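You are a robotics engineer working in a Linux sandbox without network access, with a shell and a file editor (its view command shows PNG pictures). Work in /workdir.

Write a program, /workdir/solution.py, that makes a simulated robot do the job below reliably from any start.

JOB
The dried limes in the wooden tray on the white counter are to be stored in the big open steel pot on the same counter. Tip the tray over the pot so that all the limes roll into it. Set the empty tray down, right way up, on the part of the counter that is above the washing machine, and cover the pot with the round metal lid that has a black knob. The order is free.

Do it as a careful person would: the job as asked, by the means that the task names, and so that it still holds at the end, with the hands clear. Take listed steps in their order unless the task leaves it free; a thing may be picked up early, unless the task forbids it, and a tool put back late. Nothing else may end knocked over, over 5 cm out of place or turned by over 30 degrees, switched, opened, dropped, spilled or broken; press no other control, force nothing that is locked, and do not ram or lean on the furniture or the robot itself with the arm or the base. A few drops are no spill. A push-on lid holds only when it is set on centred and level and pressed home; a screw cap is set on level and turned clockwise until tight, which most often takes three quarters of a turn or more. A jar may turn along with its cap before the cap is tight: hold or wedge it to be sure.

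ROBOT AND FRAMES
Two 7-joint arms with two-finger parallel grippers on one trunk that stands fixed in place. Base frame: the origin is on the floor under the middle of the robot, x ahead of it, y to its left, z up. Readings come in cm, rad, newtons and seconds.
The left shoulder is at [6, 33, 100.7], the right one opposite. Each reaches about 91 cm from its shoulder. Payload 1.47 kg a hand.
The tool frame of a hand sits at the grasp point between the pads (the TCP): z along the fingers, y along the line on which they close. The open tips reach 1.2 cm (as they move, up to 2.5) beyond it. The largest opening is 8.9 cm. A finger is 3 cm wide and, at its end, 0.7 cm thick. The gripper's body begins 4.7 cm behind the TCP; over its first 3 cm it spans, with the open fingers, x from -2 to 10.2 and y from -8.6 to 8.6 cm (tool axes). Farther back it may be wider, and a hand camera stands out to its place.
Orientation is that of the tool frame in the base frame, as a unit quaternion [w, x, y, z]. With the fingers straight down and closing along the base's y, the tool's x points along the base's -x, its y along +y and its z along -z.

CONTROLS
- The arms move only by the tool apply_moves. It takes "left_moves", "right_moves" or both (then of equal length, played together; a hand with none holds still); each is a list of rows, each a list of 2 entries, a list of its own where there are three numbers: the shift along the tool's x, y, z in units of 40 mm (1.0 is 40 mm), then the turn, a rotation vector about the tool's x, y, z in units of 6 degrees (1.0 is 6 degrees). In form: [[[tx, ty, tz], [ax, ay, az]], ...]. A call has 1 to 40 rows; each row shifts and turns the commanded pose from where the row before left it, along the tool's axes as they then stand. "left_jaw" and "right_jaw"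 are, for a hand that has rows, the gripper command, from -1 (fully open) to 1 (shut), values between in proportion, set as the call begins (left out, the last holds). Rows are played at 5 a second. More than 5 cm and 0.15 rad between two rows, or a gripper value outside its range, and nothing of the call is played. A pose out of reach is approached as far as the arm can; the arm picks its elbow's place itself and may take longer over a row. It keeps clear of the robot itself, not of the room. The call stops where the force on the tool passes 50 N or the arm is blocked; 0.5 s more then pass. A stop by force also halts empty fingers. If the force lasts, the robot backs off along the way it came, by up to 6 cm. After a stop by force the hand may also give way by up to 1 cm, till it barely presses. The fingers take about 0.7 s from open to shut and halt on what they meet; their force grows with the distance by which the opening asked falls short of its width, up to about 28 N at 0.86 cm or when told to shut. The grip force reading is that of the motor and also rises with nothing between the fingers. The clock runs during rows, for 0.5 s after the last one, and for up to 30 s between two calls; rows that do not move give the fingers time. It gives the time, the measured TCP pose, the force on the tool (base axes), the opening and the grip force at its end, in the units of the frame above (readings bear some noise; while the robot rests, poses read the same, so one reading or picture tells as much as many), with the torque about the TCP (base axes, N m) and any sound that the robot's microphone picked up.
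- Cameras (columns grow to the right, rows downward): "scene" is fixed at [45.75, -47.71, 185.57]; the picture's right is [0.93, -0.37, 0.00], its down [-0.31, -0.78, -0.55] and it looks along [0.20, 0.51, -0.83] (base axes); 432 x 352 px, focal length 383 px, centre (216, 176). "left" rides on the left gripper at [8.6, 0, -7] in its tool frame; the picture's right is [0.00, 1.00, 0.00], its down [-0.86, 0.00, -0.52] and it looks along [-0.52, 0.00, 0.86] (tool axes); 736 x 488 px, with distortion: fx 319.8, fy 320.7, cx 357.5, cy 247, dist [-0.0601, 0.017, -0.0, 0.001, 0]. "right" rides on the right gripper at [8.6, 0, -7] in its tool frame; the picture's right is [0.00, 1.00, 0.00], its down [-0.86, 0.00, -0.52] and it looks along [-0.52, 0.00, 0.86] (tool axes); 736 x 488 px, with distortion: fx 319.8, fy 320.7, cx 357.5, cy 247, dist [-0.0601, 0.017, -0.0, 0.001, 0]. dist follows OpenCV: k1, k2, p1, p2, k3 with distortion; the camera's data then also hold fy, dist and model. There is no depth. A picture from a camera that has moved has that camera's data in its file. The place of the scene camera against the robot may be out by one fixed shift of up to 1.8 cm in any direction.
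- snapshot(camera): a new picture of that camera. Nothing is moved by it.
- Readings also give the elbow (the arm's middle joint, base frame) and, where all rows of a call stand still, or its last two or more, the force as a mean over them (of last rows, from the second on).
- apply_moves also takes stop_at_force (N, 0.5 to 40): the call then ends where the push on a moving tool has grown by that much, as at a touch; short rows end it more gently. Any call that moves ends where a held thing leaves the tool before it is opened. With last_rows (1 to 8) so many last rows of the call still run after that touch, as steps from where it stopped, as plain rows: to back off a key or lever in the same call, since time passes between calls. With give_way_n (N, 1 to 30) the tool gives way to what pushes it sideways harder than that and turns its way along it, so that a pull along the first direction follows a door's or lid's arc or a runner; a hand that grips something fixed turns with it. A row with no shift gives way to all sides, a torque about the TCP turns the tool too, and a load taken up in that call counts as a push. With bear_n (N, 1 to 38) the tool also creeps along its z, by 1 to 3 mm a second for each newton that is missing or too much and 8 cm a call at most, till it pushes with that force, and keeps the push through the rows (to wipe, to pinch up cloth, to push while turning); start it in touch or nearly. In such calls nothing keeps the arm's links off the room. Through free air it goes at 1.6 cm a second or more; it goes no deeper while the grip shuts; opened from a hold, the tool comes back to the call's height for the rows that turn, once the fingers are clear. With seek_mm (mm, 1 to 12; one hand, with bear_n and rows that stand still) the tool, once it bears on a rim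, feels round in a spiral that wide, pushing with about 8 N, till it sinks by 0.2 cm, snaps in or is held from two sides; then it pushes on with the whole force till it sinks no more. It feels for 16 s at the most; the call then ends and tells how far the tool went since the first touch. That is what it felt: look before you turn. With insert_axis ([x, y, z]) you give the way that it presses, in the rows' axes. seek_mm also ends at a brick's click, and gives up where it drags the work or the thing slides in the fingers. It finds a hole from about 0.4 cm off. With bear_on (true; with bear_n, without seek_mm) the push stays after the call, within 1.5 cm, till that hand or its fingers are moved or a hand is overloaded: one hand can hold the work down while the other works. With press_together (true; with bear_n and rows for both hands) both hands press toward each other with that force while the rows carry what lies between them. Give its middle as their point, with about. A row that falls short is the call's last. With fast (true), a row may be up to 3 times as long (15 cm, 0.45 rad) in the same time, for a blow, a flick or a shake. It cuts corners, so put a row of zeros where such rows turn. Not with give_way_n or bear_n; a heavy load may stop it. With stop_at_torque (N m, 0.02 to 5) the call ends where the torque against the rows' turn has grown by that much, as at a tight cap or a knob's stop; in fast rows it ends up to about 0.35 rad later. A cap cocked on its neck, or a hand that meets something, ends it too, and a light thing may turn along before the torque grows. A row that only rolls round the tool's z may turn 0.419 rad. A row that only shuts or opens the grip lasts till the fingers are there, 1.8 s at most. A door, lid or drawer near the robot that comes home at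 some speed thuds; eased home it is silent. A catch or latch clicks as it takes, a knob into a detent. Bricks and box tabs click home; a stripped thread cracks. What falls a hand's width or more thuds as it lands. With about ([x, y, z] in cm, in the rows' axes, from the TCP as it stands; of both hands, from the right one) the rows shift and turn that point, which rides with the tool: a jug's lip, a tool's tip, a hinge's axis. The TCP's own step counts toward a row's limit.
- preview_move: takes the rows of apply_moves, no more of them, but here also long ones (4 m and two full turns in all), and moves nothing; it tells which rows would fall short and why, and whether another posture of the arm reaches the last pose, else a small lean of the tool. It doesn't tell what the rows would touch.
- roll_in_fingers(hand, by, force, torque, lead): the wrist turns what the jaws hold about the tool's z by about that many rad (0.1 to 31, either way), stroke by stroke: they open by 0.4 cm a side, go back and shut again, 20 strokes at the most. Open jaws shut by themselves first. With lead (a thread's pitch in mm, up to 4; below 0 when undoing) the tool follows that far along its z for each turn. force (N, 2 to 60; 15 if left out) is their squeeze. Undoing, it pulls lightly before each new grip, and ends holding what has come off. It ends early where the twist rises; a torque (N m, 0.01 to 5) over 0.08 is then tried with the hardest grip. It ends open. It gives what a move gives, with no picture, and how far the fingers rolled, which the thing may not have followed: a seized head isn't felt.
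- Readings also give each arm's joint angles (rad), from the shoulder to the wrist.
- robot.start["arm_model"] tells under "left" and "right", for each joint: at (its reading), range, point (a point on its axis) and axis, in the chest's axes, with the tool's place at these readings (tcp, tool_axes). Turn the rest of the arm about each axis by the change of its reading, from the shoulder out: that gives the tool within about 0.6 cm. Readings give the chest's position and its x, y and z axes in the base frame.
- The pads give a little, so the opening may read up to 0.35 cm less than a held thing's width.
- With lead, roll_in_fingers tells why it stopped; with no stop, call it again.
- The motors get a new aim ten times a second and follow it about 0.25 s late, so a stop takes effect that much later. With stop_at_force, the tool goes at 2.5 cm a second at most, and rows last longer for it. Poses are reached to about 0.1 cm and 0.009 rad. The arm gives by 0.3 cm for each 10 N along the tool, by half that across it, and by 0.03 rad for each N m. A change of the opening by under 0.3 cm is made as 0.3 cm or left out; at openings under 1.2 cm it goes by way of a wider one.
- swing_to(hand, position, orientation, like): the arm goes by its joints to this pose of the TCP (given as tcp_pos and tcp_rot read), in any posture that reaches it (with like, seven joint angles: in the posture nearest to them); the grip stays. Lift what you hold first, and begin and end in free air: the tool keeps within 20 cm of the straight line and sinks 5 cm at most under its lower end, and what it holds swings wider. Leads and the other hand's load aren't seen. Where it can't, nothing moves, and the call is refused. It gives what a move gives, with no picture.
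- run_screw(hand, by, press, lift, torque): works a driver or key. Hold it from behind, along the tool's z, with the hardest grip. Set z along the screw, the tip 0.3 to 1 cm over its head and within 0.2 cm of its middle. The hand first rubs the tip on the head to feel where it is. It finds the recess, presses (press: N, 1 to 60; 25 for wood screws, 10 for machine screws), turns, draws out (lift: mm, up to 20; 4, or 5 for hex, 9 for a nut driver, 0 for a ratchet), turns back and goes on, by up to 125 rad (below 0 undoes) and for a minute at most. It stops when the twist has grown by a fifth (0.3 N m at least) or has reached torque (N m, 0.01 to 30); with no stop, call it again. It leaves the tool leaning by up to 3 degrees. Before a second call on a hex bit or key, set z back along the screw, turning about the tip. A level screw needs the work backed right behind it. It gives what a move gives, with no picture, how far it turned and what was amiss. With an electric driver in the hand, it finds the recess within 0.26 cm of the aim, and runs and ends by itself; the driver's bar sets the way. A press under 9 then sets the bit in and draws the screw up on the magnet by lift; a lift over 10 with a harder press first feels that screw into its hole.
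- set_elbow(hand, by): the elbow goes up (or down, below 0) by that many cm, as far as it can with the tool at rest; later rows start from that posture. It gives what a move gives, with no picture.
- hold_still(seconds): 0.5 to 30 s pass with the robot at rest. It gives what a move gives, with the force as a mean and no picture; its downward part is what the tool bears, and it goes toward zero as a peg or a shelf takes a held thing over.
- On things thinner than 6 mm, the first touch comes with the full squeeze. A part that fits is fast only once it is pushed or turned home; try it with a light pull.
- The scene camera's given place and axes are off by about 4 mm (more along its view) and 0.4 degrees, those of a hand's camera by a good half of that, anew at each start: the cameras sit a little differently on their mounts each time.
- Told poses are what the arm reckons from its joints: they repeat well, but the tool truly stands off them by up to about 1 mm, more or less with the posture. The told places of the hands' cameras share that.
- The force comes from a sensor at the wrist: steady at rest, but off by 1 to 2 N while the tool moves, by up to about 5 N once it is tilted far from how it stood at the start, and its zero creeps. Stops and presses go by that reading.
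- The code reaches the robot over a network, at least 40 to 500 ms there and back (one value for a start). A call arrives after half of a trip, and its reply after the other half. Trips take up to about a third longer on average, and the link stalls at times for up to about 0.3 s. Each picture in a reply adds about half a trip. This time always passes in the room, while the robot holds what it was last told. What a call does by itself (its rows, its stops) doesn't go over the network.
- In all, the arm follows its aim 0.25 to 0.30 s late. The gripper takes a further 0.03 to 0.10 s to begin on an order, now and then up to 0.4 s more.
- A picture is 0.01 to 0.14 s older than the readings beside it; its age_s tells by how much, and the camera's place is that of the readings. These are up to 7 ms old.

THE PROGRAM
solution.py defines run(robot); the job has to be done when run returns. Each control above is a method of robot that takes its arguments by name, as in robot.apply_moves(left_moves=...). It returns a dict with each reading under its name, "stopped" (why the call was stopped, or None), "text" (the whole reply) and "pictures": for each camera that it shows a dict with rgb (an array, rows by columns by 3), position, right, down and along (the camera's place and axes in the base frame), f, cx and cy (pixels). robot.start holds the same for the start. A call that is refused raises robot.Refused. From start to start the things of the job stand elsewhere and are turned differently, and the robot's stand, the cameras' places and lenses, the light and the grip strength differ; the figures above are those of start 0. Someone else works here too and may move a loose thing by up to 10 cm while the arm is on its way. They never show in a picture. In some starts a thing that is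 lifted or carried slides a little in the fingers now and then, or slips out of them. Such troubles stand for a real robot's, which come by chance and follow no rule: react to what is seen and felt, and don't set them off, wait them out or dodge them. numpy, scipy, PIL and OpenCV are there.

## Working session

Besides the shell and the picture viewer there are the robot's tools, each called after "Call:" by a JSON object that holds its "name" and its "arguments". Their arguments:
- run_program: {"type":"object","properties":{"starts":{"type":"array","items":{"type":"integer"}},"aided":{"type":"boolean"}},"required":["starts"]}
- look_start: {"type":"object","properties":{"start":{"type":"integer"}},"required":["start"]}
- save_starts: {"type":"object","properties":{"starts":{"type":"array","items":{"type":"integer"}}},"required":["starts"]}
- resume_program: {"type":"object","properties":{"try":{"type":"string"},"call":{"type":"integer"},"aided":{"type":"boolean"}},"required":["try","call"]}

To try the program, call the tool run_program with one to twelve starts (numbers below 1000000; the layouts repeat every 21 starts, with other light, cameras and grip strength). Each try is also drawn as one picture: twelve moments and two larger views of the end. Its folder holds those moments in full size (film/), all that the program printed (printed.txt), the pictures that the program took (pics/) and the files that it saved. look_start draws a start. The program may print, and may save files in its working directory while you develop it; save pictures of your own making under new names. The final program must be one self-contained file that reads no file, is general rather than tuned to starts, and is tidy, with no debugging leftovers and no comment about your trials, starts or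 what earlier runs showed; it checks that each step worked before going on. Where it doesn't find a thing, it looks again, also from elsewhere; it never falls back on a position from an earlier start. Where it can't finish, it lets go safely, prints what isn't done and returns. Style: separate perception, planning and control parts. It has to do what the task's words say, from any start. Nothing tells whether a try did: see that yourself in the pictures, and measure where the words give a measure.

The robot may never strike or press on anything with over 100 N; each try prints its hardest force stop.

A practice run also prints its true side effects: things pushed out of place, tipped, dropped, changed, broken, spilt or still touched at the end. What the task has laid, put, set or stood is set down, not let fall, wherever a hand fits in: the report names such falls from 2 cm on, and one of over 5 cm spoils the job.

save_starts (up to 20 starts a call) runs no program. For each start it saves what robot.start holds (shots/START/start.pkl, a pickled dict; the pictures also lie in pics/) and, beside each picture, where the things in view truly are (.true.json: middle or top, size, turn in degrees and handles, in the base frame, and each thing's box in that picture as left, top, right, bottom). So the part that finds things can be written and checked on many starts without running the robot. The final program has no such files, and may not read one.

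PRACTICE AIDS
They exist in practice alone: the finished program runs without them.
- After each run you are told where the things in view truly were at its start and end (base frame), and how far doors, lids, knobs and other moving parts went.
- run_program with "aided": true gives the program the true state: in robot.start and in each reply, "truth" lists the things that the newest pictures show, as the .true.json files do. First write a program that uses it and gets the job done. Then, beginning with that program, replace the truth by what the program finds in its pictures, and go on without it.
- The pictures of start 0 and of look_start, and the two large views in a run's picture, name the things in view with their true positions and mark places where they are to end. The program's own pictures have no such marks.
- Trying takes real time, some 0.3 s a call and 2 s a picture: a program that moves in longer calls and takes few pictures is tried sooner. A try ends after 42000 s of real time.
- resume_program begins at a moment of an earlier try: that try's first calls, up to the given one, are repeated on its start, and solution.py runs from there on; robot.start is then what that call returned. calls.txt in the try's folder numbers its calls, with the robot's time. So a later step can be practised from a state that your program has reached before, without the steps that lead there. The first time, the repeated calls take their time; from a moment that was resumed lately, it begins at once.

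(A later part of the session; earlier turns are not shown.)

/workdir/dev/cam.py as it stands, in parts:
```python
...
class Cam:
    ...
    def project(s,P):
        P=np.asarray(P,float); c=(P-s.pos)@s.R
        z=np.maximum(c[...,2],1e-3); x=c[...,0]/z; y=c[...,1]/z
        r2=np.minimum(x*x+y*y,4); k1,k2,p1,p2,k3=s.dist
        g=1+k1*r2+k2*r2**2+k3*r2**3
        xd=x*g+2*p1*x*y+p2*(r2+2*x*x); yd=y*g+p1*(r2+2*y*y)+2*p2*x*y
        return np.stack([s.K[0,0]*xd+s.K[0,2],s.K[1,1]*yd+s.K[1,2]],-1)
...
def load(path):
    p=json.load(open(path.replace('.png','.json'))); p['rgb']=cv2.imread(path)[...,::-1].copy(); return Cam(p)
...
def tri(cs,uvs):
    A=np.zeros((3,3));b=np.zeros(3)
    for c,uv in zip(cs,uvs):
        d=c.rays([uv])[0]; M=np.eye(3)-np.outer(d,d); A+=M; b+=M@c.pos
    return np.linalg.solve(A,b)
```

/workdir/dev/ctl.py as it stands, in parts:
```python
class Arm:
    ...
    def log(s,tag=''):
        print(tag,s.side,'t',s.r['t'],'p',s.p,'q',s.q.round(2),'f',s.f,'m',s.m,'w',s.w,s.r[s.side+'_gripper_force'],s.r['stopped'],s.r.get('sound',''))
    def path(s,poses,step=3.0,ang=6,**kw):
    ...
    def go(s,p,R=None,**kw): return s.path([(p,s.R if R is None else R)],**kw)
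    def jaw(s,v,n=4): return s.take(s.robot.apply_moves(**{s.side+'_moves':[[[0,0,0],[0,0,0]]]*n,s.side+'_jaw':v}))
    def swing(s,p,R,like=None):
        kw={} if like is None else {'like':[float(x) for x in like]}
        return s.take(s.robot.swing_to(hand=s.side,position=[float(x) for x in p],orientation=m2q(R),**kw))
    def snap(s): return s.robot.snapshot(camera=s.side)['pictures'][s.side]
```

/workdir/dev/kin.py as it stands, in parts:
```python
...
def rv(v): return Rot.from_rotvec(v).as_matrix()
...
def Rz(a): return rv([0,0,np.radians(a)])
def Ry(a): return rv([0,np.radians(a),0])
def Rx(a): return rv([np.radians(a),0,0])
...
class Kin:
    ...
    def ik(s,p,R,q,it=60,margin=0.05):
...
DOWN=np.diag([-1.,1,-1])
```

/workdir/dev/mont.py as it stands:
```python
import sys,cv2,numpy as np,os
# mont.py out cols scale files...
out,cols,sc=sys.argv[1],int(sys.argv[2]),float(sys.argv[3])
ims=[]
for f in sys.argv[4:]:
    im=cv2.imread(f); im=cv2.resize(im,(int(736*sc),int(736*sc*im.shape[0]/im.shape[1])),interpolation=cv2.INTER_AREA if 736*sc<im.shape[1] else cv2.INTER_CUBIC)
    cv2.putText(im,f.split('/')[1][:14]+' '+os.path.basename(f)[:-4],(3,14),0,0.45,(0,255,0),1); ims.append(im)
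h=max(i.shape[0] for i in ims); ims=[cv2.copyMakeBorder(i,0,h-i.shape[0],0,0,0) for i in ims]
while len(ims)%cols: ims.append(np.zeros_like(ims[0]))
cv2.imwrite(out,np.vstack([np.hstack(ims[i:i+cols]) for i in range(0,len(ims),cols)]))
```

View /workdir/v/a.png

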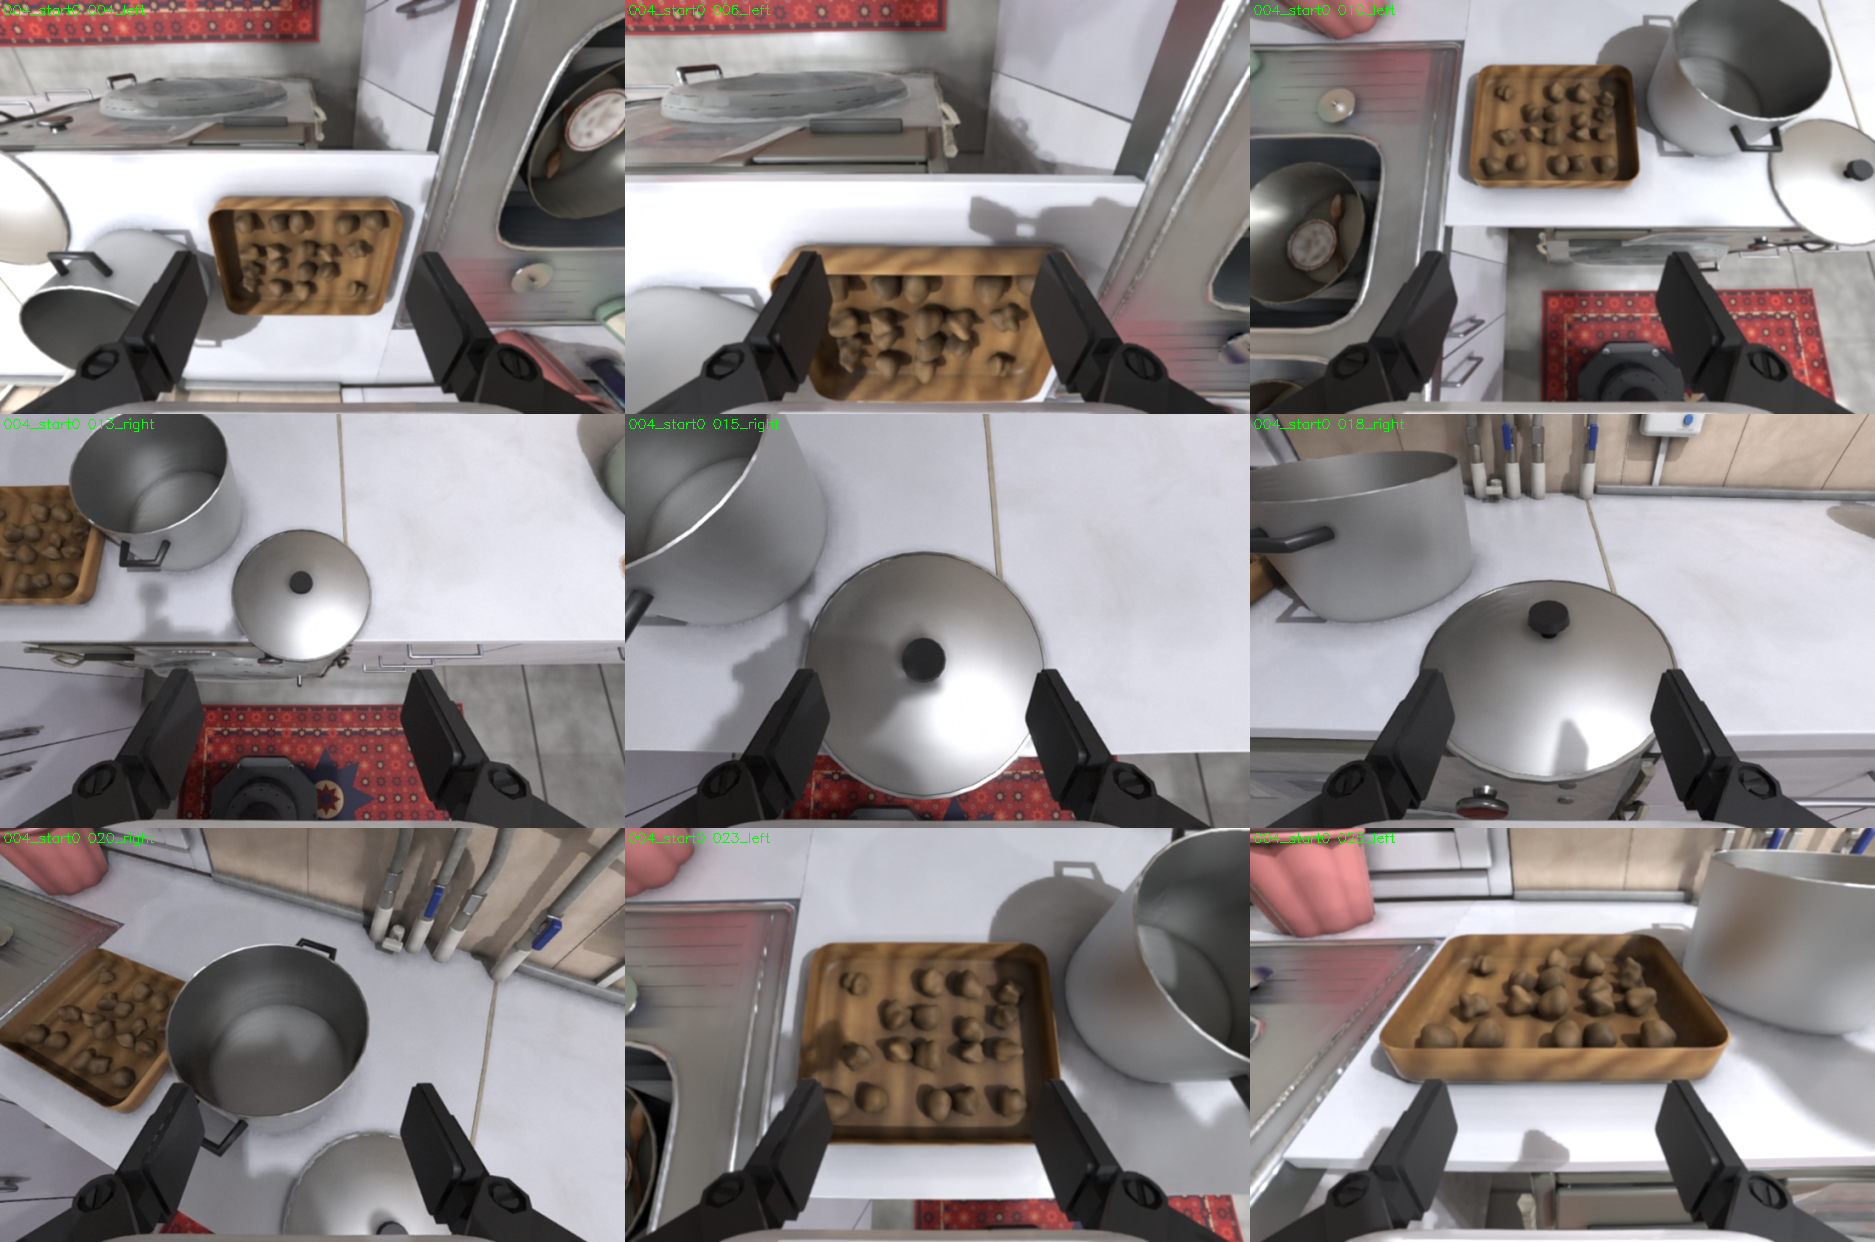

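```bash
cd /workdir && cat > dev/t3.py <<'E'
import sys; sys.path.insert(0,'dev')
from cam import *
def rr(cx,cy,a,b,r,z,n=8):
    P=[]
    for k,(sx,sy) in enumerate([(1,1),(-1,1),(-1,-1),(1,-1)]):
        for t in np.linspace(0,np.pi/2,n)+k*np.pi/2: P.append([cx+sx*(a-r)+r*np.cos(t),cy+sy*(b-r)+r*np.sin(t),z])
    return np.array(P)
def circ(cx,cy,r,z): t=np.linspace(0,2*np.pi,60); return np.c_[cx+r*np.cos(t),cy+r*np.sin(t),t*0+z]
def draw(f,curves,box,s=3):
    c=load(f); im=cv2.resize(c.rgb[...,::-1],None,fx=s,fy=s,interpolation=cv2.INTER_CUBIC)
    for P in curves:
        for u in c.project(P): cv2.circle(im,tuple(np.round((u+.5)*s-.5).astype(int).tolist()),1,(0,255,0),-1)
    return im[box[1]*s:box[3]*s,box[0]*s:box[2]*s]
if __name__=='__main__':
    d='runs/004_start0/pics/'
    cs=[load(d+f) for f in('013_right.png','015_right.png','018_right.png')]
    k=tri(cs,[(300/.85,(581-414)/.85),((923-625)/.85,(659-414)/.85),((1548-1250)/.85,(611-414)/.85)]);print(k)
    T=[rr(76,33,11,13.5,2.5,91.5),rr(76,33,10,12.5,2.5,87.5)]
    a=draw(d+'025_left.png',T,(130,100,590,310)); b=draw(d+'018_right.png',[circ(k[0],k[1],11.5,88),circ(k[0],k[1],1.55,k[2])[::3],circ(k[0],k[1],1.55,k[2]-1)[::3],circ(82,5,11.5,100.5)],(120,180,580,450))
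    cv2.imwrite('v/a.png',np.vstack([a,b]))
E
python3 dev/t3.py
```

```text
[ 67.46400139 -16.54430105  92.55074086]
```

View /workdir/v/a.png

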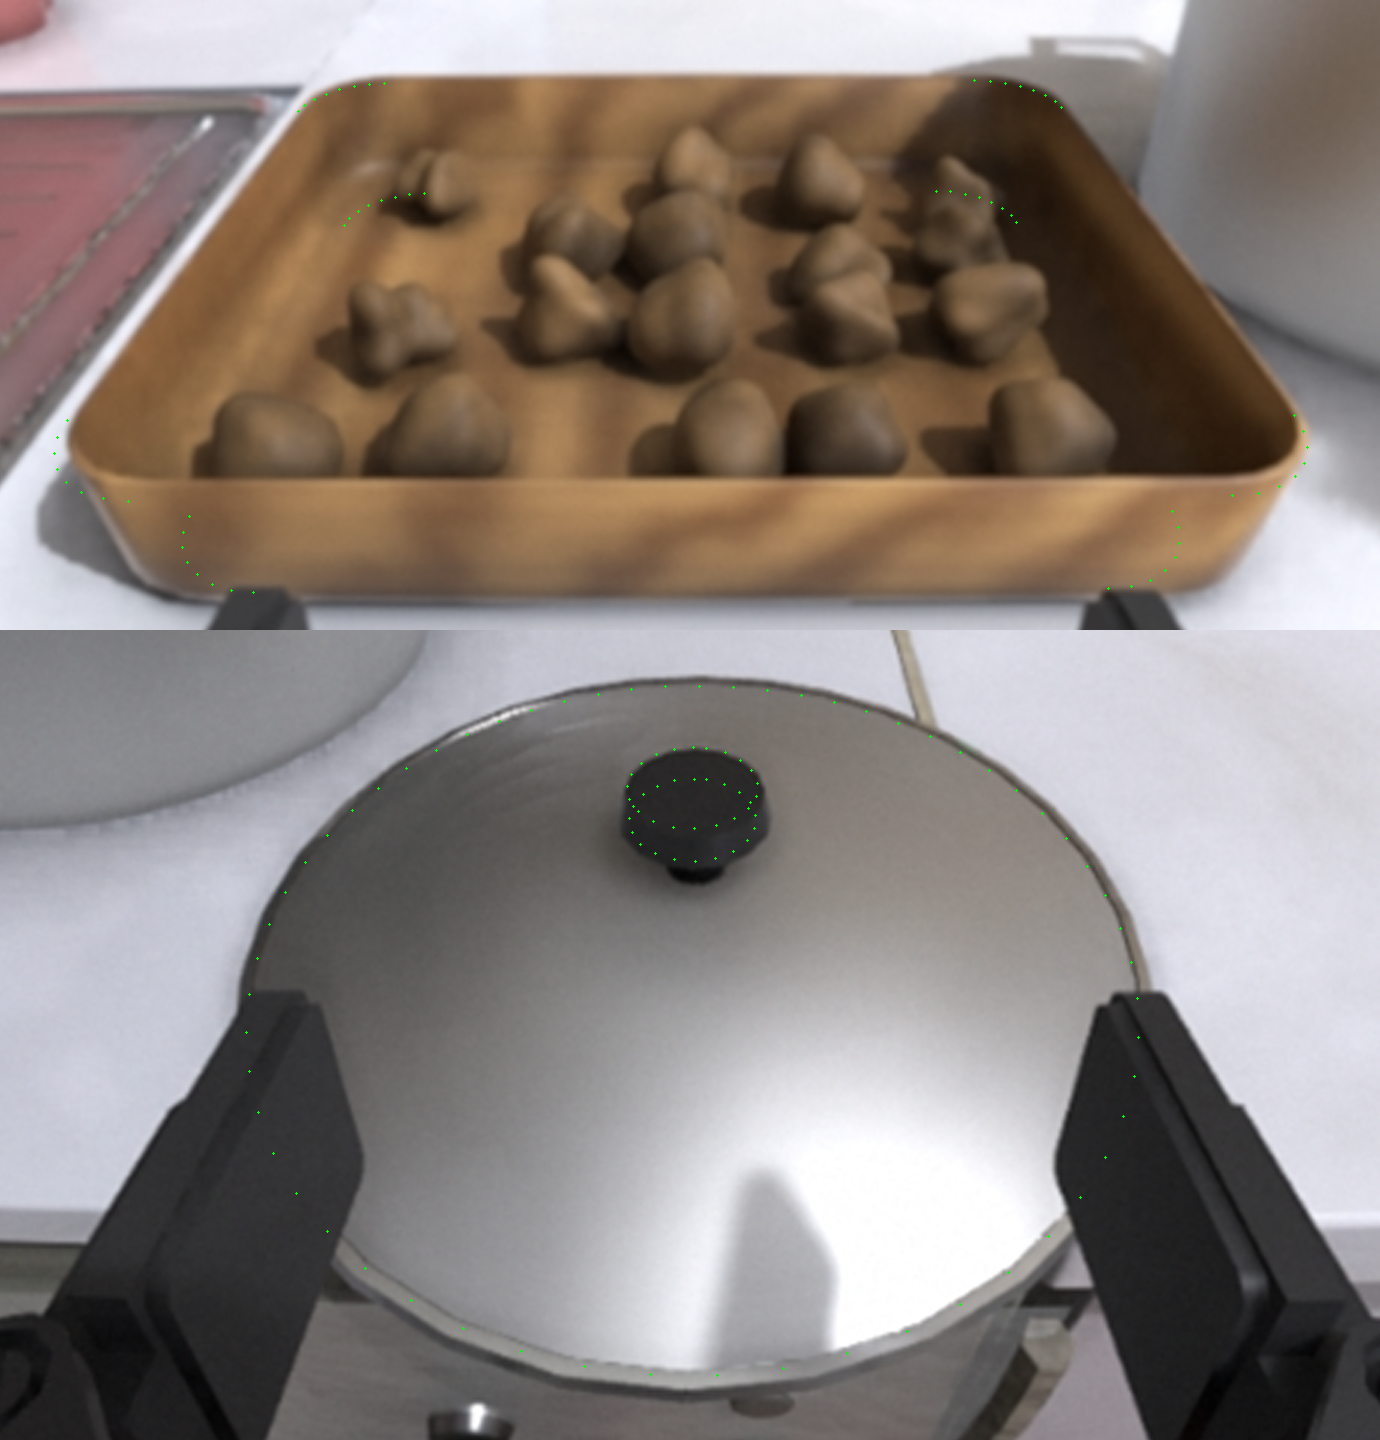

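```bash
cd /workdir && cat > dev/t4.py <<'E'
import sys; sys.path.insert(0,'dev')
from kin import *
from t3 import rr
S=np.array([6,33,100.7])
def reach(p,R):
    c=p-24.7*R[:,2]-S; ax=c@R[:,2]; rad=np.linalg.norm(c-ax*R[:,2])
    return 64.9-np.hypot(ax,rad-7.6)
def dense(P,ds=0.7):
    P=np.vstack([P,P[:1]]); s=np.r_[0,np.cumsum(np.linalg.norm(np.diff(P,axis=0),axis=1))]
    t=np.arange(0,s[-1],ds); return np.stack([np.interp(t,s,P[:,k]) for k in range(3)],1)
shell=np.vstack([dense(rr(0,0,10.6+z*.1,13.1+z*.1,2.5,z)) for z in (0,2,4)]+[np.array([[x,y,0] for x in np.arange(-10,10.1,1) for y in np.arange(-12,12.1,1)])])
def clear(P):  # pot rim centre at origin
    r=np.hypot(P[:,0],P[:,1]); return np.hypot(r-11.35,np.maximum(P[:,2],0)).min()
def pose(corner,th,phi,psi,back=3.0):
    # downhill dir in tray frame
    u=np.array([np.sign(corner[0])*np.sin(np.radians(phi)),np.sign(corner[1])*np.cos(np.radians(phi)),0])
    R=Rz(psi)@Ry(th)@Rz(-np.degrees(np.arctan2(u[1],u[0])))
    lip=np.array([corner[0]*10.3,corner[1]*12.8,4])
    d=Rz(psi)[:,0]
    P=(shell-lip)@R.T-d*back
    z=10
    while z>-8 and clear(P+[0,0,z-.25])>1.3: z-=.25
    return R,-R@lip-d*back+[0,0,z],z
if __name__=='__main__':
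  for pot in ([82,5,100.5],):
    pot=np.array(pot)
    for name,g,ydir,corner in [('near/FR',(-10.7,0,3.3),(1,0,0),(1,-1)),('near/FL',(-10.7,0,3.3),(1,0,0),(1,1)),('left/NR',(0,13.2,3.3),(0,1,0),(-1,-1)),('left/FR',(0,13.2,3.3),(0,1,0),(1,-1))]:
      for phi in (35,45,55):
        base={th:pose(corner,th,phi,0,back=1) for th in (0,30,60,90,105,125)}
        for beta in (-40,-20,0,20,40):
            y=np.array(ydir,float); z=rv(y*np.radians(beta))@[0,0,-1]; G=np.c_[np.cross(y,z),y,z]
            m0=reach(np.array([76,33,87.5])+g,G)
            out=[]
            for th,(R,t,dip) in base.items():
                ms=[(reach(pot+Rz(psi)@(R@g+t),Rz(psi)@R@G),psi) for psi in range(-220,60,5)]
                ok=[p for m,p in ms if m>2]
                out.append(f'{th}:{max(ms)[0]:.0f}@{max(ms)[1]}[{min(ok) if ok else ""},{max(ok) if ok else ""}]')
            if m0>0: print(name,phi,beta,f'pick {m0:.0f}',' '.join(out))
E
python3 dev/t4.py
```

```text
near/FR 35 -40 pick 10 0:22@-20[-70,30] 30:3@-20[-35,-5] 60:-16@15[,] 90:1@-190[,] 105:10@-190[-220,-155] 125:20@-190[-220,-145]
near/FR 35 -20 pick 11 0:15@-30[-75,15] 30:-4@-35[,] 60:-10@-150[,] 90:7@-180[-215,-150] 105:14@-180[-220,-140] 125:21@-180[-220,-135]
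near/FR 35 0 pick 11 0:9@-45[-80,-5] 30:-5@-80[,] 60:-2@-145[,] 90:10@-165[-220,-130] 105:16@-170[-220,-125] 125:21@-175[-220,-125]
near/FR 35 20 pick 11 0:6@-65[-95,-35] 30:0@-100[,] 60:4@-135[-160,-115] 90:13@-150[-215,-115] 105:17@-160[-220,-115] 125:20@-170[-220,-115]
near/FR 35 40 pick 10 0:9@-85[-120,-50] 30:6@-105[-135,-80] 60:9@-125[-160,-95] 90:14@-145[-205,-100] 105:16@-150[-210,-100] 125:18@-155[-210,-100]
near/FR 45 -40 pick 10 0:22@-10[-60,40] 30:4@-5[-25,15] 60:-11@50[,] 90:2@-210[-220,-205] 105:11@-205[-220,-165] 125:20@-200[-220,-155]
near/FR 45 -20 pick 11 0:15@-20[-65,25] 30:-4@-10[,] 60:-13@-185[,] 90:6@-190[-220,-160] 105:13@-190[-220,-150] 125:21@-190[-220,-145]
near/FR 45 0 pick 11 0:9@-35[-70,5] 30:-8@-65[,] 60:-5@-155[,] 90:9@-170[-220,-140] 105:15@-175[-220,-135] 125:21@-185[-220,-135]
near/FR 45 20 pick 11 0:7@-55[-85,-25] 30:-2@-95[,] 60:1@-135[,] 90:10@-155[-220,-120] 105:15@-165[-220,-120] 125:20@-175[-220,-120]
near/FR 45 40 pick 10 0:9@-75[-110,-40] 30:5@-100[-120,-75] 60:6@-125[-150,-95] 90:11@-145[-205,-100] 105:15@-160[-215,-105] 125:17@-165[-215,-105]
near/FR 55 -40 pick 10 0:22@0[-50,50] 30:5@10[-15,35] 60:-6@55[,] 90:3@-220[-220,-210] 105:11@-220[-220,-175] 125:20@-210[-220,-165]
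near/FR 55 -20 pick 11 0:15@-10[-55,35] 30:-3@5[,] 60:-12@-220[,] 90:5@-210[-220,-180] 105:12@-200[-220,-160] 125:20@-200[-220,-150]
near/FR 55 0 pick 11 0:9@-25[-60,15] 30:-10@-40[,] 60:-9@-175[,] 90:6@-180[-220,-155] 105:12@-180[-220,-145] 125:20@-195[-220,-140]
near/FR 55 20 pick 11 0:7@-45[-75,-15] 30:-5@-80[,] 60:-3@-140[,] 90:7@-160[-220,-130] 105:12@-175[-220,-130] 125:19@-185[-220,-125]
near/FR 55 40 pick 10 0:9@-65[-100,-30] 30:2@-90[-95,-85] 60:2@-120[-125,-115] 90:8@-145[-205,-110] 105:12@-170[-220,-110] 125:17@-170[-220,-115]
near/FL 35 -40 pick 10 0:9@45[10,55] 30:6@55[40,55] 60:4@55[50,55] 90:9@-220[-220,-195] 105:13@-220[-220,-190] 125:14@-220[-220,-190]
near/FL 35 -20 pick 11 0:6@25[-5,55] 30:-0@55[,] 60:-2@-220[,] 90:8@-220[-220,-185] 105:15@-220[-220,-175] 125:19@-220[-220,-175]
near/FL 35 0 pick 11 0:9@5[-35,40] 30:-5@40[,] 60:-5@-220[,] 90:9@-220[-220,-185] 105:15@-220[-220,-165] 125:21@-220[-220,-160]
near/FL 35 20 pick 11 0:15@-10[-55,35] 30:-4@-5[,] 60:-11@-220[,] 90:7@-220[-220,-185] 105:14@-220[-220,-160] 125:21@-220[-220,-155]
near/FL 35 40 pick 10 0:22@-20[-70,30] 30:3@-20[-35,-5] 60:-16@-55[,] 90:1@-210[,] 105:10@-210[-220,-160] 125:20@-210[-220,-150]
near/FL 45 -40 pick 10 0:9@35[0,55] 30:5@55[35,55] 60:3@55[55,55] 90:8@-220[-220,-195] 105:13@-220[-220,-185] 125:16@-220[-220,-185]
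near/FL 45 -20 pick 11 0:7@15[-15,45] 30:-2@50[,] 60:-4@-220[,] 90:7@-220[-220,-180] 105:14@-220[-220,-170] 125:20@-220[-220,-165]
near/FL 45 0 pick 11 0:9@-5[-45,30] 30:-8@25[,] 60:-7@-220[,] 90:8@-220[-220,-170] 105:14@-220[-220,-160] 125:21@-215[-220,-155]
near/FL 45 20 pick 11 0:15@-20[-65,25] 30:-4@-30[,] 60:-13@-215[,] 90:6@-210[-220,-170] 105:13@-210[-220,-150] 125:21@-210[-220,-145]
near/FL 45 40 pick 10 0:22@-30[-80,20] 30:4@-35[-60,-15] 60:-11@-90[,] 90:2@-190[-195,-180] 105:11@-195[-220,-145] 125:20@-200[-220,-135]
near/FL 55 -40 pick 10 0:9@25[-10,55] 30:2@50[45,55] 60:-0@55[,] 90:6@-220[-220,-195] 105:12@-220[-220,-180] 125:16@-220[-220,-175]
near/FL 55 -20 pick 11 0:7@5[-25,35] 30:-5@40[,] 60:-6@-220[,] 90:6@-205[-220,-175] 105:12@-210[-220,-165] 125:19@-215[-220,-160]
near/FL 55 0 pick 11 0:9@-15[-55,20] 30:-10@0[,] 60:-9@-220[,] 90:6@-220[-220,-165] 105:12@-220[-220,-150] 125:20@-205[-220,-145]
near/FL 55 20 pick 11 0:15@-30[-75,15] 30:-3@-50[,] 60:-10@-135[,] 90:5@-190[-220,-150] 105:12@-200[-220,-140] 125:20@-200[-220,-135]
near/FL 55 40 pick 10 0:22@-40[-90,10] 30:5@-50[-75,-25] 60:-6@-100[,] 90:4@-165[-190,-145] 105:11@-185[-220,-130] 125:20@-190[-220,-125]
left/NR 35 -40 pick 15 0:14@-70[-110,-25] 30:7@-90[-120,-60] 60:6@-115[-145,-90] 90:11@-135[-200,-100] 105:15@-155[-215,-105] 125:21@-165[-220,-105]
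left/NR 35 -20 pick 8 0:11@-55[-90,-15] 30:-1@-85[,] 60:-0@-130[,] 90:10@-155[-210,-120] 105:15@-160[-220,-120] 125:22@-175[-220,-120]
left/NR 45 -40 pick 15 0:14@-80[-120,-35] 30:9@-100[-135,-65] 60:10@-120[-155,-85] 90:16@-135[-200,-95] 105:19@-150[-210,-95] 125:22@-155[-210,-100]
left/NR 45 -20 pick 8 0:11@-65[-100,-25] 30:2@-95[-100,-85] 60:5@-130[-155,-105] 90:14@-150[-210,-110] 105:18@-155[-220,-110] 125:23@-170[-220,-110]
left/NR 55 -40 pick 15 0:13@-85[-130,-45] 30:11@-105[-145,-70] 60:14@-120[-165,-85] 90:18@-135[-200,-90] 105:21@-145[-205,-90] 125:22@-150[-205,-95]
left/NR 55 -20 pick 8 0:11@-75[-110,-35] 30:5@-105[-125,-80] 60:9@-130[-165,-100] 90:17@-145[-205,-105] 105:20@-155[-215,-105] 125:24@-160[-220,-105]
left/FR 35 -40 pick 15 0:23@-30[-80,20] 30:5@-40[-60,-20] 60:-11@-85[,] 90:1@-185[,] 105:10@-195[-220,-145] 125:20@-200[-220,-135]
left/FR 35 -20 pick 8 0:17@-20[-70,25] 30:-4@-30[,] 60:-15@-215[,] 90:4@-210[-220,-180] 105:13@-210[-220,-150] 125:22@-210[-220,-145]
left/FR 45 -40 pick 15 0:23@-20[-70,30] 30:4@-25[-45,-5] 60:-15@-60[,] 90:1@-205[,] 105:11@-210[-220,-160] 125:21@-210[-220,-145]
left/FR 45 -20 pick 8 0:17@-15[-60,35] 30:-3@-10[,] 60:-13@-220[,] 90:7@-220[-220,-185] 105:15@-220[-220,-160] 125:23@-220[-220,-155]
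left/FR 55 -40 pick 15 0:23@-10[-60,40] 30:4@-10[-30,10] 60:-14@55[,] 90:2@-220[-220,-220] 105:12@-220[-220,-175] 125:22@-220[-220,-160]
left/FR 55 -20 pick 8 0:17@-5[-50,45] 30:-2@10[,] 60:-10@55[,] 90:8@-220[-220,-195] 105:15@-220[-220,-175] 125:23@-220[-220,-160]
```

```bash
cd /workdir && cat > dev/t5.py <<'E'
import sys; sys.path.insert(0,'dev')
from t4 import *
import itertools
def box(x,y,z,n=5): return np.array(list(itertools.product(*[np.linspace(a,b,n) for a,b in (x,y,z)])))
hand=np.vstack([box((-2,4),(-7,7),(-7.7,-4.7)),box((4,11),(-4.5,4.5),(-10,-4.7)),box((-4,4),(-6.4,6.4),(-15,-7.7)),box((-4.5,4.5),(-4.5,4.5),(-29,-15))])
def hclear(p,R,pot):
    P=hand@R.T+p; r=np.hypot(P[:,0]-pot[0],P[:,1]-pot[1])
    c=np.hypot(np.maximum(r-11.5,0),np.maximum(P[:,2]-100.5,0)).min()
    return min(c,(P[:,2]-87.5).min()-4)
pot=np.array([82,5,100.5])
for name,g,ydir,corner,betas in [('near/FR',(-10.7,0,3.3),(1,0,0),(1,-1),(0,15,30)),('left/NR',(0,13.2,3.3),(0,1,0),(-1,-1),(-15,-25,-35))]:
  for phi in (25,35,45,55,65):
    base={th:pose(corner,th,phi,0,back=b) for th,b in ((0,5),(30,5),(60,4),(90,2),(105,2),(120,2))}
    for beta in betas:
        y=np.array(ydir,float); z=rv(y*np.radians(beta))@[0,0,-1]; G=np.c_[np.cross(y,z),y,z]
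        if name=='left/NR': G=G@Rz(180) if G[0,0]<0 else G
        m0=reach(np.array([76,33,87.5])+g,G)
        out=[]
        for th,(R,t,dip) in base.items():
            ms=[(reach(pot+Rz(psi)@(R@g+t),Rz(psi)@R@G),psi) for psi in range(-220,60,5)]
            ok=[p for m,p in ms if m>2]
            ps=max(ms)[1]
            out.append(f'{th}:{max(ms)[0]:.0f}@{ps}[{max(ok) if ok else ""}] d{dip:.0f} c{hclear(pot+Rz(ps)@(R@g+t),Rz(ps)@R@G,pot):.0f} |')
        print(name,phi,beta,f'pick {m0:.0f}',' '.join(out))
E
python3 dev/t5.py
```

```text
near/FR 25 0 pick 11 0:12@-50[-5] d6 c14 | 30:-2@-80[] d4 c16 | 60:-0@-135[] d1 c17 | 90:12@-155[-120] d-2 c12 | 105:17@-160[-120] d-3 c9 | 120:20@-165[-120] d-2 c5 |
near/FR 25 15 pick 11 0:9@-65[-25] d6 c13 | 30:1@-95[] d4 c15 | 60:5@-130[-110] d1 c15 | 90:14@-150[-110] d-2 c9 | 105:17@-155[-110] d-3 c7 | 120:20@-165[-110] d-2 c0 |
near/FR 25 30 pick 11 0:9@-80[-40] d6 c12 | 30:5@-105[-80] d4 c14 | 60:8@-125[-95] d1 c13 | 90:15@-145[-100] d-2 c6 | 105:17@-150[-100] d-3 c2 | 120:18@-155[-100] d-2 c-3 |
near/FR 35 0 pick 11 0:12@-40[0] d6 c15 | 30:-4@-70[] d3 c17 | 60:-4@-135[] d0 c17 | 90:10@-165[-130] d-4 c11 | 105:15@-165[-125] d-5 c8 | 120:19@-175[-125] d-4 c4 |
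near/FR 35 15 pick 11 0:9@-55[-15] d6 c14 | 30:-1@-90[] d3 c16 | 60:1@-130[] d0 c15 | 90:11@-155[-115] d-4 c8 | 105:16@-160[-115] d-5 c5 | 120:19@-170[-115] d-4 c0 |
near/FR 35 30 pick 11 0:9@-70[-30] d6 c12 | 30:4@-95[-80] d3 c14 | 60:5@-125[-100] d0 c13 | 90:13@-145[-105] d-4 c6 | 105:16@-155[-105] d-5 c3 | 120:18@-160[-105] d-4 c-2 |
near/FR 45 0 pick 11 0:12@-30[10] d6 c15 | 30:-6@-55[] d3 c17 | 60:-8@-140[] d-0 c17 | 90:8@-170[-140] d-7 c10 | 105:14@-175[-135] d-8 c6 | 120:19@-180[-135] d-7 c3 |
near/FR 45 15 pick 11 0:10@-45[-5] d6 c14 | 30:-3@-75[] d3 c16 | 60:-2@-130[] d-0 c16 | 90:9@-160[-125] d-7 c7 | 105:14@-165[-125] d-8 c4 | 120:18@-175[-125] d-7 c-0 |
near/FR 45 30 pick 11 0:10@-60[-20] d6 c13 | 30:2@-85[] d3 c14 | 60:2@-120[-115] d-0 c14 | 90:10@-150[-110] d-7 c5 | 105:14@-160[-110] d-8 c2 | 120:17@-170[-115] d-7 c-2 |
near/FR 55 0 pick 11 0:12@-25[20] d6 c15 | 30:-7@-35[] d3 c17 | 60:-12@-155[] d0 c18 | 90:5@-180[-155] d-4 c13 | 105:12@-180[-145] d-5 c8 | 120:18@-195[-140] d-4 c6 |
near/FR 55 15 pick 11 0:10@-40[0] d6 c14 | 30:-5@-65[] d3 c16 | 60:-6@-135[] d0 c17 | 90:6@-165[-140] d-4 c10 | 105:12@-175[-130] d-5 c7 | 120:17@-190[-130] d-4 c4 |
near/FR 55 30 pick 11 0:10@-50[-15] d6 c13 | 30:-0@-75[] d3 c15 | 60:-2@-120[] d0 c15 | 90:7@-150[-120] d-4 c9 | 105:12@-175[-120] d-5 c5 | 120:16@-180[-120] d-4 c2 |
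near/FR 65 0 pick 11 0:12@-15[25] d6 c15 | 30:-7@0[] d4 c17 | 60:-12@-220[] d1 c18 | 90:5@-220[-175] d-2 c14 | 105:11@-220[-155] d-3 c11 | 120:17@-210[-150] d-2 c8 |
near/FR 65 15 pick 11 0:10@-30[10] d6 c14 | 30:-7@-50[] d4 c16 | 60:-10@-145[] d1 c17 | 90:5@-210[-160] d-2 c13 | 105:11@-210[-145] d-3 c9 | 120:17@-200[-140] d-2 c7 |
near/FR 65 30 pick 11 0:11@-45[-5] d6 c13 | 30:-2@-65[] d4 c15 | 60:-5@-120[] d1 c16 | 90:4@-195[-140] d-2 c12 | 105:10@-195[-130] d-3 c8 | 120:15@-190[-130] d-2 c5 |
left/NR 25 -15 pick 6 0:14@-35[5] d6 c16 | 30:-3@-60[] d4 c19 | 60:-8@-125[] d1 c20 | 90:5@-165[-145] d-2 c16 | 105:11@-170[-135] d-3 c13 | 120:18@-190[-130] d-2 c10 |
left/NR 25 -25 pick 10 0:14@-45[0] d6 c16 | 30:0@-65[] d4 c18 | 60:-4@-115[] d1 c20 | 90:5@-155[-130] d-2 c15 | 105:11@-190[-125] d-3 c12 | 120:18@-185[-125] d-2 c9 |
left/NR 25 -35 pick 13 0:16@-50[-5] d6 c15 | 30:4@-70[-55] d4 c18 | 60:-1@-110[] d1 c19 | 90:6@-145[-120] d-2 c15 | 105:11@-180[-115] d-3 c12 | 120:17@-175[-115] d-2 c9 |
left/NR 35 -15 pick 6 0:14@-45[0] d6 c16 | 30:-1@-70[] d3 c19 | 60:-3@-125[] d0 c19 | 90:8@-155[-125] d-4 c13 | 105:14@-165[-120] d-5 c10 | 120:20@-175[-120] d-4 c6 |
left/NR 35 -25 pick 10 0:14@-55[-10] d6 c16 | 30:2@-75[-70] d3 c18 | 60:0@-120[] d0 c18 | 90:9@-150[-115] d-4 c12 | 105:14@-160[-115] d-5 c9 | 120:19@-170[-115] d-4 c5 |
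left/NR 35 -35 pick 13 0:15@-60[-15] d6 c15 | 30:6@-80[-55] d3 c17 | 60:4@-110[-95] d0 c17 | 90:10@-140[-105] d-4 c11 | 105:14@-155[-105] d-5 c9 | 120:19@-165[-105] d-4 c5 |
left/NR 45 -15 pick 6 0:13@-55[-10] d6 c16 | 30:1@-80[] d3 c18 | 60:1@-125[] d-0 c17 | 90:12@-150[-110] d-7 c10 | 105:17@-160[-115] d-8 c7 | 120:21@-165[-115] d-7 c1 |
left/NR 45 -25 pick 10 0:14@-60[-20] d6 c16 | 30:5@-85[-65] d3 c17 | 60:5@-120[-100] d-0 c16 | 90:14@-145[-105] d-7 c8 | 105:18@-155[-105] d-8 c5 | 120:21@-160[-110] d-7 c-0 |
left/NR 45 -35 pick 13 0:15@-70[-25] d6 c15 | 30:8@-90[-60] d3 c17 | 60:8@-115[-85] d-0 c15 | 90:15@-140[-95] d-7 c8 | 105:18@-150[-100] d-8 c4 | 120:21@-155[-100] d-7 c-1 |
left/NR 55 -15 pick 6 0:13@-60[-20] d6 c16 | 30:4@-90[-75] d3 c17 | 60:6@-125[-100] d0 c16 | 90:15@-145[-105] d-4 c11 | 105:19@-155[-105] d-5 c8 | 120:23@-160[-110] d-4 c1 |
left/NR 55 -25 pick 10 0:13@-70[-30] d6 c15 | 30:7@-95[-70] d3 c17 | 60:9@-125[-90] d0 c15 | 90:17@-140[-100] d-4 c9 | 105:20@-150[-100] d-5 c5 | 120:22@-155[-100] d-4 c-1 |
left/NR 55 -35 pick 13 0:14@-80[-35] d6 c15 | 30:10@-100[-65] d3 c16 | 60:12@-120[-80] d0 c14 | 90:17@-135[-90] d-4 c9 | 105:20@-145[-95] d-5 c2 | 120:22@-150[-95] d-4 c-2 |
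left/NR 65 -15 pick 6 0:12@-70[-30] d6 c15 | 30:6@-100[-75] d4 c17 | 60:10@-130[-95] d1 c15 | 90:18@-145[-100] d-2 c11 | 105:21@-150[-100] d-3 c7 | 120:23@-155[-105] d-2 c0 |
left/NR 65 -25 pick 10 0:12@-80[-40] d6 c15 | 30:9@-105[-70] d4 c16 | 60:12@-125[-90] d1 c14 | 90:19@-140[-95] d-2 c10 | 105:22@-145[-95] d-3 c4 | 120:23@-150[-95] d-2 c-2 |
left/NR 65 -35 pick 13 0:14@-85[-45] d6 c14 | 30:12@-105[-70] d4 c15 | 60:15@-125[-85] d1 c13 | 90:20@-135[-90] d-2 c7 | 105:21@-145[-90] d-3 c1 | 120:22@-145[-90] d-2 c-4 |
```

```bash
cd /workdir && cat > dev/e2.py <<'E'
def look(eye,target,up=(0,0,1)):
    a=np.array(target,float)-eye; a/=np.linalg.norm(a); r=np.cross(a,up); r/=np.linalg.norm(r); d=np.cross(a,r)
    C=np.array([[0,1,0],[-.856,0,-.518],[-.518,0,.856]]).T
    R=Rot.from_matrix(np.c_[r,d,a]@C.T).as_matrix()
    return np.array(eye)-R@[8.6,0,-7],R
def tr(r,name): return [t for t in r['truth'] if t['name']==name]
def run(robot):
    L=Arm(robot,'left');R=Arm(robot,'right')
    tray=np.array(tr(robot.start,'dried lime tray')[0]['centre'])-[0,0,2]; pot=np.array(tr(robot.start,'festive pot')[0]['centre'])+[0,0,6.5]
    p,Rr=look(np.array([60,-35,132.]),pot+[0,8,0])
    q,e=R.kin.ik(p,Rr,[0,0,0,1.5,0,1.5,0]);print(q,e)
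    R.go([35,-30,127]);R.swing(p,Rr,q);R.log()
    G=Rx(-FL)@Ry(-25)@Rz(180)@DOWN; g=np.array([-0.5,13.3,3.6])
    pre=tray+g+[0,0,15]
    q,e=L.kin.ik(pre,G,[0,0,0,1.5,0,1.0,0]);print(q,e)
    L.go([42,40,127]);L.swing(pre,G,q);L.log();L.jaw(0.4);L.log();L.snap()
    L.go(tray+g+[0,0,5]);L.go(tray+g,step=.6,stop_at_force=6);L.log('down');L.snap()
    L.jaw(1,6);L.log('shut');L.snap()
    L.go(L.p+[0,0,3],step=.5);L.jaw(1,4);L.log('lift');s=R.snap();L.snap()
    print(tr(robot.snapshot(camera='scene'),'dried lime tray'))
    L.go(L.p+[-3,0,14],step=1.2);L.jaw(1,4);L.log('lift');print(tr(robot.snapshot(camera='scene'),'dried lime tray'))
    TH=[0,30,60,90,105,120,130];PSI=[-90,-95,-120,-135,-140,-145,-145];DIP=[5,4,1,-4,-4.5,-3,-1];BACK=[5,5,4,2,2,2,2]
    phi=np.radians(50);u=np.array([-np.sin(phi),-np.cos(phi)]);lip=np.array([-10.3,-12.8,4])
    def pose(th):
        psi,dip,back=[np.interp(th,TH,a) for a in (PSI,DIP,BACK)]
        T=Rz(psi)@Ry(th)@Rz(-np.degrees(np.arctan2(u[1],u[0])))
        o=pot-Rz(psi)[:,0]*back+[0,0,dip+1]-T@lip
        return o+T@g,T@G
    L.path([pose(0)],step=1.5,ang=3);L.log('over')
    t0=0
    for t1 in (15,30,45,60,75,85,95,105,115,125):
        L.path([pose(t) for t in np.arange(t0+1.5,t1+.1,1.5)]+[pose(t1)],step=1.5,ang=3);t0=t1;L.log(f'th{t1}')
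        print('   err',(L.p-pose(t1)[0]).round(2))
        r=robot.snapshot(camera='right');print('  ',tr(r,'dried lime tray'),sorted(round(t['centre'][2]) for t in tr(r,'dried lime')))
        if L.r['stopped']: return
    L.snap()
FL=5
E
cat dev/kin.py dev/ctl.py dev/e2.py > solution.py
```

```text
(no output)
```

Call:
{"name": "run_program", "arguments": {"starts": [0], "aided": true}}

```text
start 0: the program ran to its end; ended at 70 s after 41 calls; force stops 0; side effects: dried lime tray was dropped, not set down; picture: runs/005_start0/film.png
truly, at the start (base frame, cm): dried lime tray middle [76.0, 33.0, 89.5], turned 0.0 degrees; festive pot middle [82.0, 5.0, 94.0], turned 0.0 degrees; dried lime middle [83.0, 41.8, 89.0], turned 179.0 degrees; dried lime middle [74.0, 41.3, 88.8], turned 74.0 degrees; dried lime middle [68.6, 43.0, 89.1], turned -167.0 degrees; dried lime middle [78.8, 36.8, 89.1], turned 144.0 degrees; dried lime middle [74.6, 36.4, 88.8], turned -17.0 degrees; dried lime middle [69.3, 38.9, 88.8], turned 133.0 degrees; dried lime middle [83.0, 32.5, 89.3], turned 171.0 degrees; dried lime middle [78.8, 33.3, 89.1], turned -108.0 degrees; dried lime middle [74.0, 33.1, 89.3], turned -174.0 degrees; dried lime middle [68.7, 32.1, 88.9], turned 157.0 degrees; dried lime middle [82.7, 28.2, 89.3], turned -6.0 degrees; dried lime middle [77.1, 28.4, 88.9], turned -91.0 degrees; dried lime middle [74.6, 28.4, 88.8], turned -140.0 degrees; dried lime middle [69.2, 29.2, 88.9], turned -179.0 degrees
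truly, at the end (base frame, cm): dried lime tray middle [73.6, 36.3, 89.5], turned 0.0 degrees; festive pot middle [82.0, 5.0, 94.0], turned 0.0 degrees; dried lime middle [78.9, 34.1, 88.9], turned 144.0 degrees; dried lime middle [71.6, 35.5, 89.4], turned -117.0 degrees; dried lime middle [67.4, 35.4, 89.1], turned -168.0 degrees; dried lime middle [73.9, 32.4, 89.2], turned 49.0 degrees; dried lime middle [70.8, 32.8, 89.1], turned 14.0 degrees; dried lime middle [64.7, 30.8, 89.2], turned -167.0 degrees; dried lime middle [79.4, 30.2, 89.0], turned -163.0 degrees; dried lime middle [76.4, 30.3, 88.9], turned 100.0 degrees; dried lime middle [69.8, 29.3, 88.9], turned 150.0 degrees; dried lime middle [66.9, 29.1, 89.2], turned -71.0 degrees; dried lime middle [82.4, 27.8, 89.3], turned -90.0 degrees; dried lime middle [74.3, 28.0, 88.9], turned -69.0 degrees; dried lime middle [71.9, 27.6, 88.9], turned -101.0 degrees; dried lime middle [67.7, 25.9, 89.2], turned 136.0 degrees
-0.1  0.2 -0.1] m [-0.01 -0.02 -0.08] w 0.0 23.0 None 
   err [ 0.02  0.02 -0.06]
   [{'name': 'dried lime tray', 'centre': [73.6, 36.3, 89.5], 'size': [22.0, 27.0, 4.0], 'yaw': 0.0, 'tilt': 0, 'foot_top_z': [87.5, 91.5]}] [89, 89, 89, 89, 89, 89, 89, 89, 89, 89, 89, 89, 89, 89]
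th75 left t 55.0 p [ 77.05  21.   123.36] q [ 0.74  0.39 -0.46  1.46 -1.65  0.89  1.28] f [-0.1  0.  -0.1] m [ 0.   -0.03 -0.08] w 0.0 22.5 None 
   err [ 0.03 -0.01  0.01]
   [{'name': 'dried lime tray', 'centre': [73.6, 36.3, 89.5], 'size': [22.0, 27.0, 4.0], 'yaw': 0.0, 'tilt': 0, 'foot_top_z': [87.5, 91.5]}] [89, 89, 89, 89, 89, 89, 89, 89, 89, 89, 89, 89, 89, 89]
th85 left t 57.8 p [ 75.12  17.83 122.49] q [ 0.83  0.35 -0.48  1.62 -1.93  0.96  1.47] f [-0.1  0.3 -0.1] m [ 0.   -0.03 -0.12] w 0.0 22.8 None 
   err [-0.06  0.   -0.  ]
   [{'name': 'dried lime tray', 'centre': [73.6, 36.3, 89.5], 'size': [22.0, 27.0, 4.0], 'yaw': 0.0, 'tilt': 0, 'foot_top_z': [87.5, 91.5]}] [89, 89, 89, 89, 89, 89, 89, 89, 89, 89, 89, 89, 89, 89]
th95 left t 60.6 p [ 72.82  15.16 121.62] q [ 0.91  0.33 -0.49  1.76 -2.17  1.12  1.63] f [0.1 0.4 0.1] m [-0.01 -0.01 -0.14] w 0.0 22.4 None 
   err [0.01 0.01 0.06]
   [{'name': 'dried lime tray', 'centre': [73.6, 36.3, 89.5], 'size': [22.0, 27.0, 4.0], 'yaw': 0.0, 'tilt': 0, 'foot_top_z': [87.5, 91.5]}] [89, 89, 89, 89, 89, 89, 89, 89, 89, 89, 89, 89, 89, 89]
th105 left t 63.4 p [ 70.21  13.03 120.52] q [ 0.96  0.33 -0.5   1.9  -2.35  1.3   1.74] f [-0.1  0.3  0.1] m [-0.01 -0.01 -0.15] w 0.0 23.6 None 
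   err [-0.    0.05 -0.04]
   [{'name': 'dried lime tray', 'centre': [73.6, 36.3, 89.5], 'size': [22.0, 27.0, 4.0], 'yaw': 0.0, 'tilt': 0, 'foot_top_z': [87.5, 91.5]}] [89, 89, 89, 89, 89, 89, 89, 89, 89, 89, 89, 89, 89, 89]
th115 left t 66.2 p [ 67.47  11.23 120.11] q [ 1.04  0.34 -0.56  2.   -2.48  1.48  1.81] f [0.  0.3 0.1] m [-0.01 -0.03 -0.15] w 0.0 22.7 None 
   err [-0.02 -0.04 -0.07]
   [{'name': 'dried lime tray', 'centre': [73.6, 36.3, 89.5], 'size': [22.0, 27.0, 4.0], 'yaw': 0.0, 'tilt': 0, 'foot_top_z': [87.5, 91.5]}] [89, 89, 89, 89, 89, 89, 89, 89, 89, 89, 89, 89, 89, 89]
th125 left t 69.0 p [ 64.71   9.59 119.58] q [ 1.07  0.4  -0.57  2.07 -2.56  1.69  1.84] f [ 0.2  0.3 -0.6] m [ 0.   -0.1  -0.18] w 0.0 22.8 None 
   err [ 0.07  0.03 -0.04]
   [{'name': 'dried lime tray', 'centre': [73.6, 36.3, 89.5], 'size': [22.0, 27.0, 4.0], 'yaw': 0.0, 'tilt': 0, 'foot_top_z': [87.5, 91.5]}] [89, 89, 89, 89, 89, 89, 89, 89, 89, 89, 89, 89, 89, 89]
```

```bash
cd /workdir; head -16 runs/005_start0/printed.txt | cut -c1-260; python3 dev/mont.py v/a.png 3 0.7 $(ls runs/005_start0/pics/*.png | grep -v 000_ | head -6)
```

```text
[ 0.27256874  0.11462456 -0.67598109  1.80753385  1.65409944  1.56794806
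 -1.89611087] 0.011227640559423263
 right t 5.4 p [ 62.94 -28.64 123.44] q [ 0.28  0.12 -0.69  1.8   1.66  1.58 -1.89] f [0.2 0.1 2.6] m [-0.36  0.17  0.02] w 8.87 0.1 None 
[-0.14949207  0.51570169 -0.13024318  1.22520477  0.29123567  1.01264767
 -0.33625209] 0.00100481482977231
 left t 12.2 p [ 75.5   46.31 106.04] q [-0.14  0.52 -0.14  1.23  0.3   1.01 -0.34] f [-0.1 -0.3 -0.1] m [ 0.04 -0.01  0.04] w 8.87 0.0 None 
 left t 14.2 p [ 75.51  46.29 106.12] q [-0.14  0.51 -0.14  1.23  0.3   1.01 -0.34] f [-0.11  0.06  0.08] m [-0.02 -0.03  0.  ] w 2.69 0.1 None 
down left t 19.4 p [75.43 46.23 91.18] q [-0.16  0.6  -0.09  1.52  0.37  0.64 -0.45] f [-0.1  0.3 -0.2] m [-0.03 -0.02  0.01] w 2.69 0.0 None 
shut left t 22.4 p [75.45 46.22 91.22] q [-0.14  0.59 -0.09  1.53  0.35  0.63 -0.44] f [-0.14  0.36  0.31] m [ 0.57 -0.21  0.06] w 0.32 24.8 None 
lift left t 26.6 p [75.5  46.3  94.19] q [-0.15  0.56 -0.1   1.48  0.35  0.71 -0.42] f [-0.05  0.17 -3.95] m [0.5  0.01 0.  ] w 0.32 25.7 None 
[{'name': 'dried lime tray', 'centre': [76.1, 32.8, 93.4], 'size': [22.0, 27.0, 4.0], 'yaw': 0.0, 'tilt': 4, 'foot_top_z': [90.4, 96.3]}]
lift left t 32.8 p [ 72.68  46.27 106.76] q [-0.16  0.4  -0.12  1.38  0.28  0.98 -0.35] f [-0.05  0.    0.03] m [0.04 0.04 0.02] w 0.0 22.7 None 
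[{'name': 'dried lime tray', 'centre': [73.6, 36.3, 89.5], 'size': [22.0, 27.0, 4.0], 'yaw': 0.0, 'tilt': 0, 'foot_top_z': [87.5, 91.5]}]
over left t 37.6 p [ 68.29  34.29 106.12] q [ 0.31  0.24 -0.28  1.61 -0.28  0.98  1.07] f [0.  0.2 0.3] m [-0.02  0.02 -0.01] w 0.0 22.5 None 
th15 left t 40.7 p [ 69.53  34.12 111.92] q [ 0.4   0.31 -0.3   1.41 -0.52  1.16  1.08] f [ 0.  -0.2 -0.2] m [ 0.04 -0.01 -0.01] w 0.0 22.5 None 
   err [-0.03 -0.01  0.02]
```

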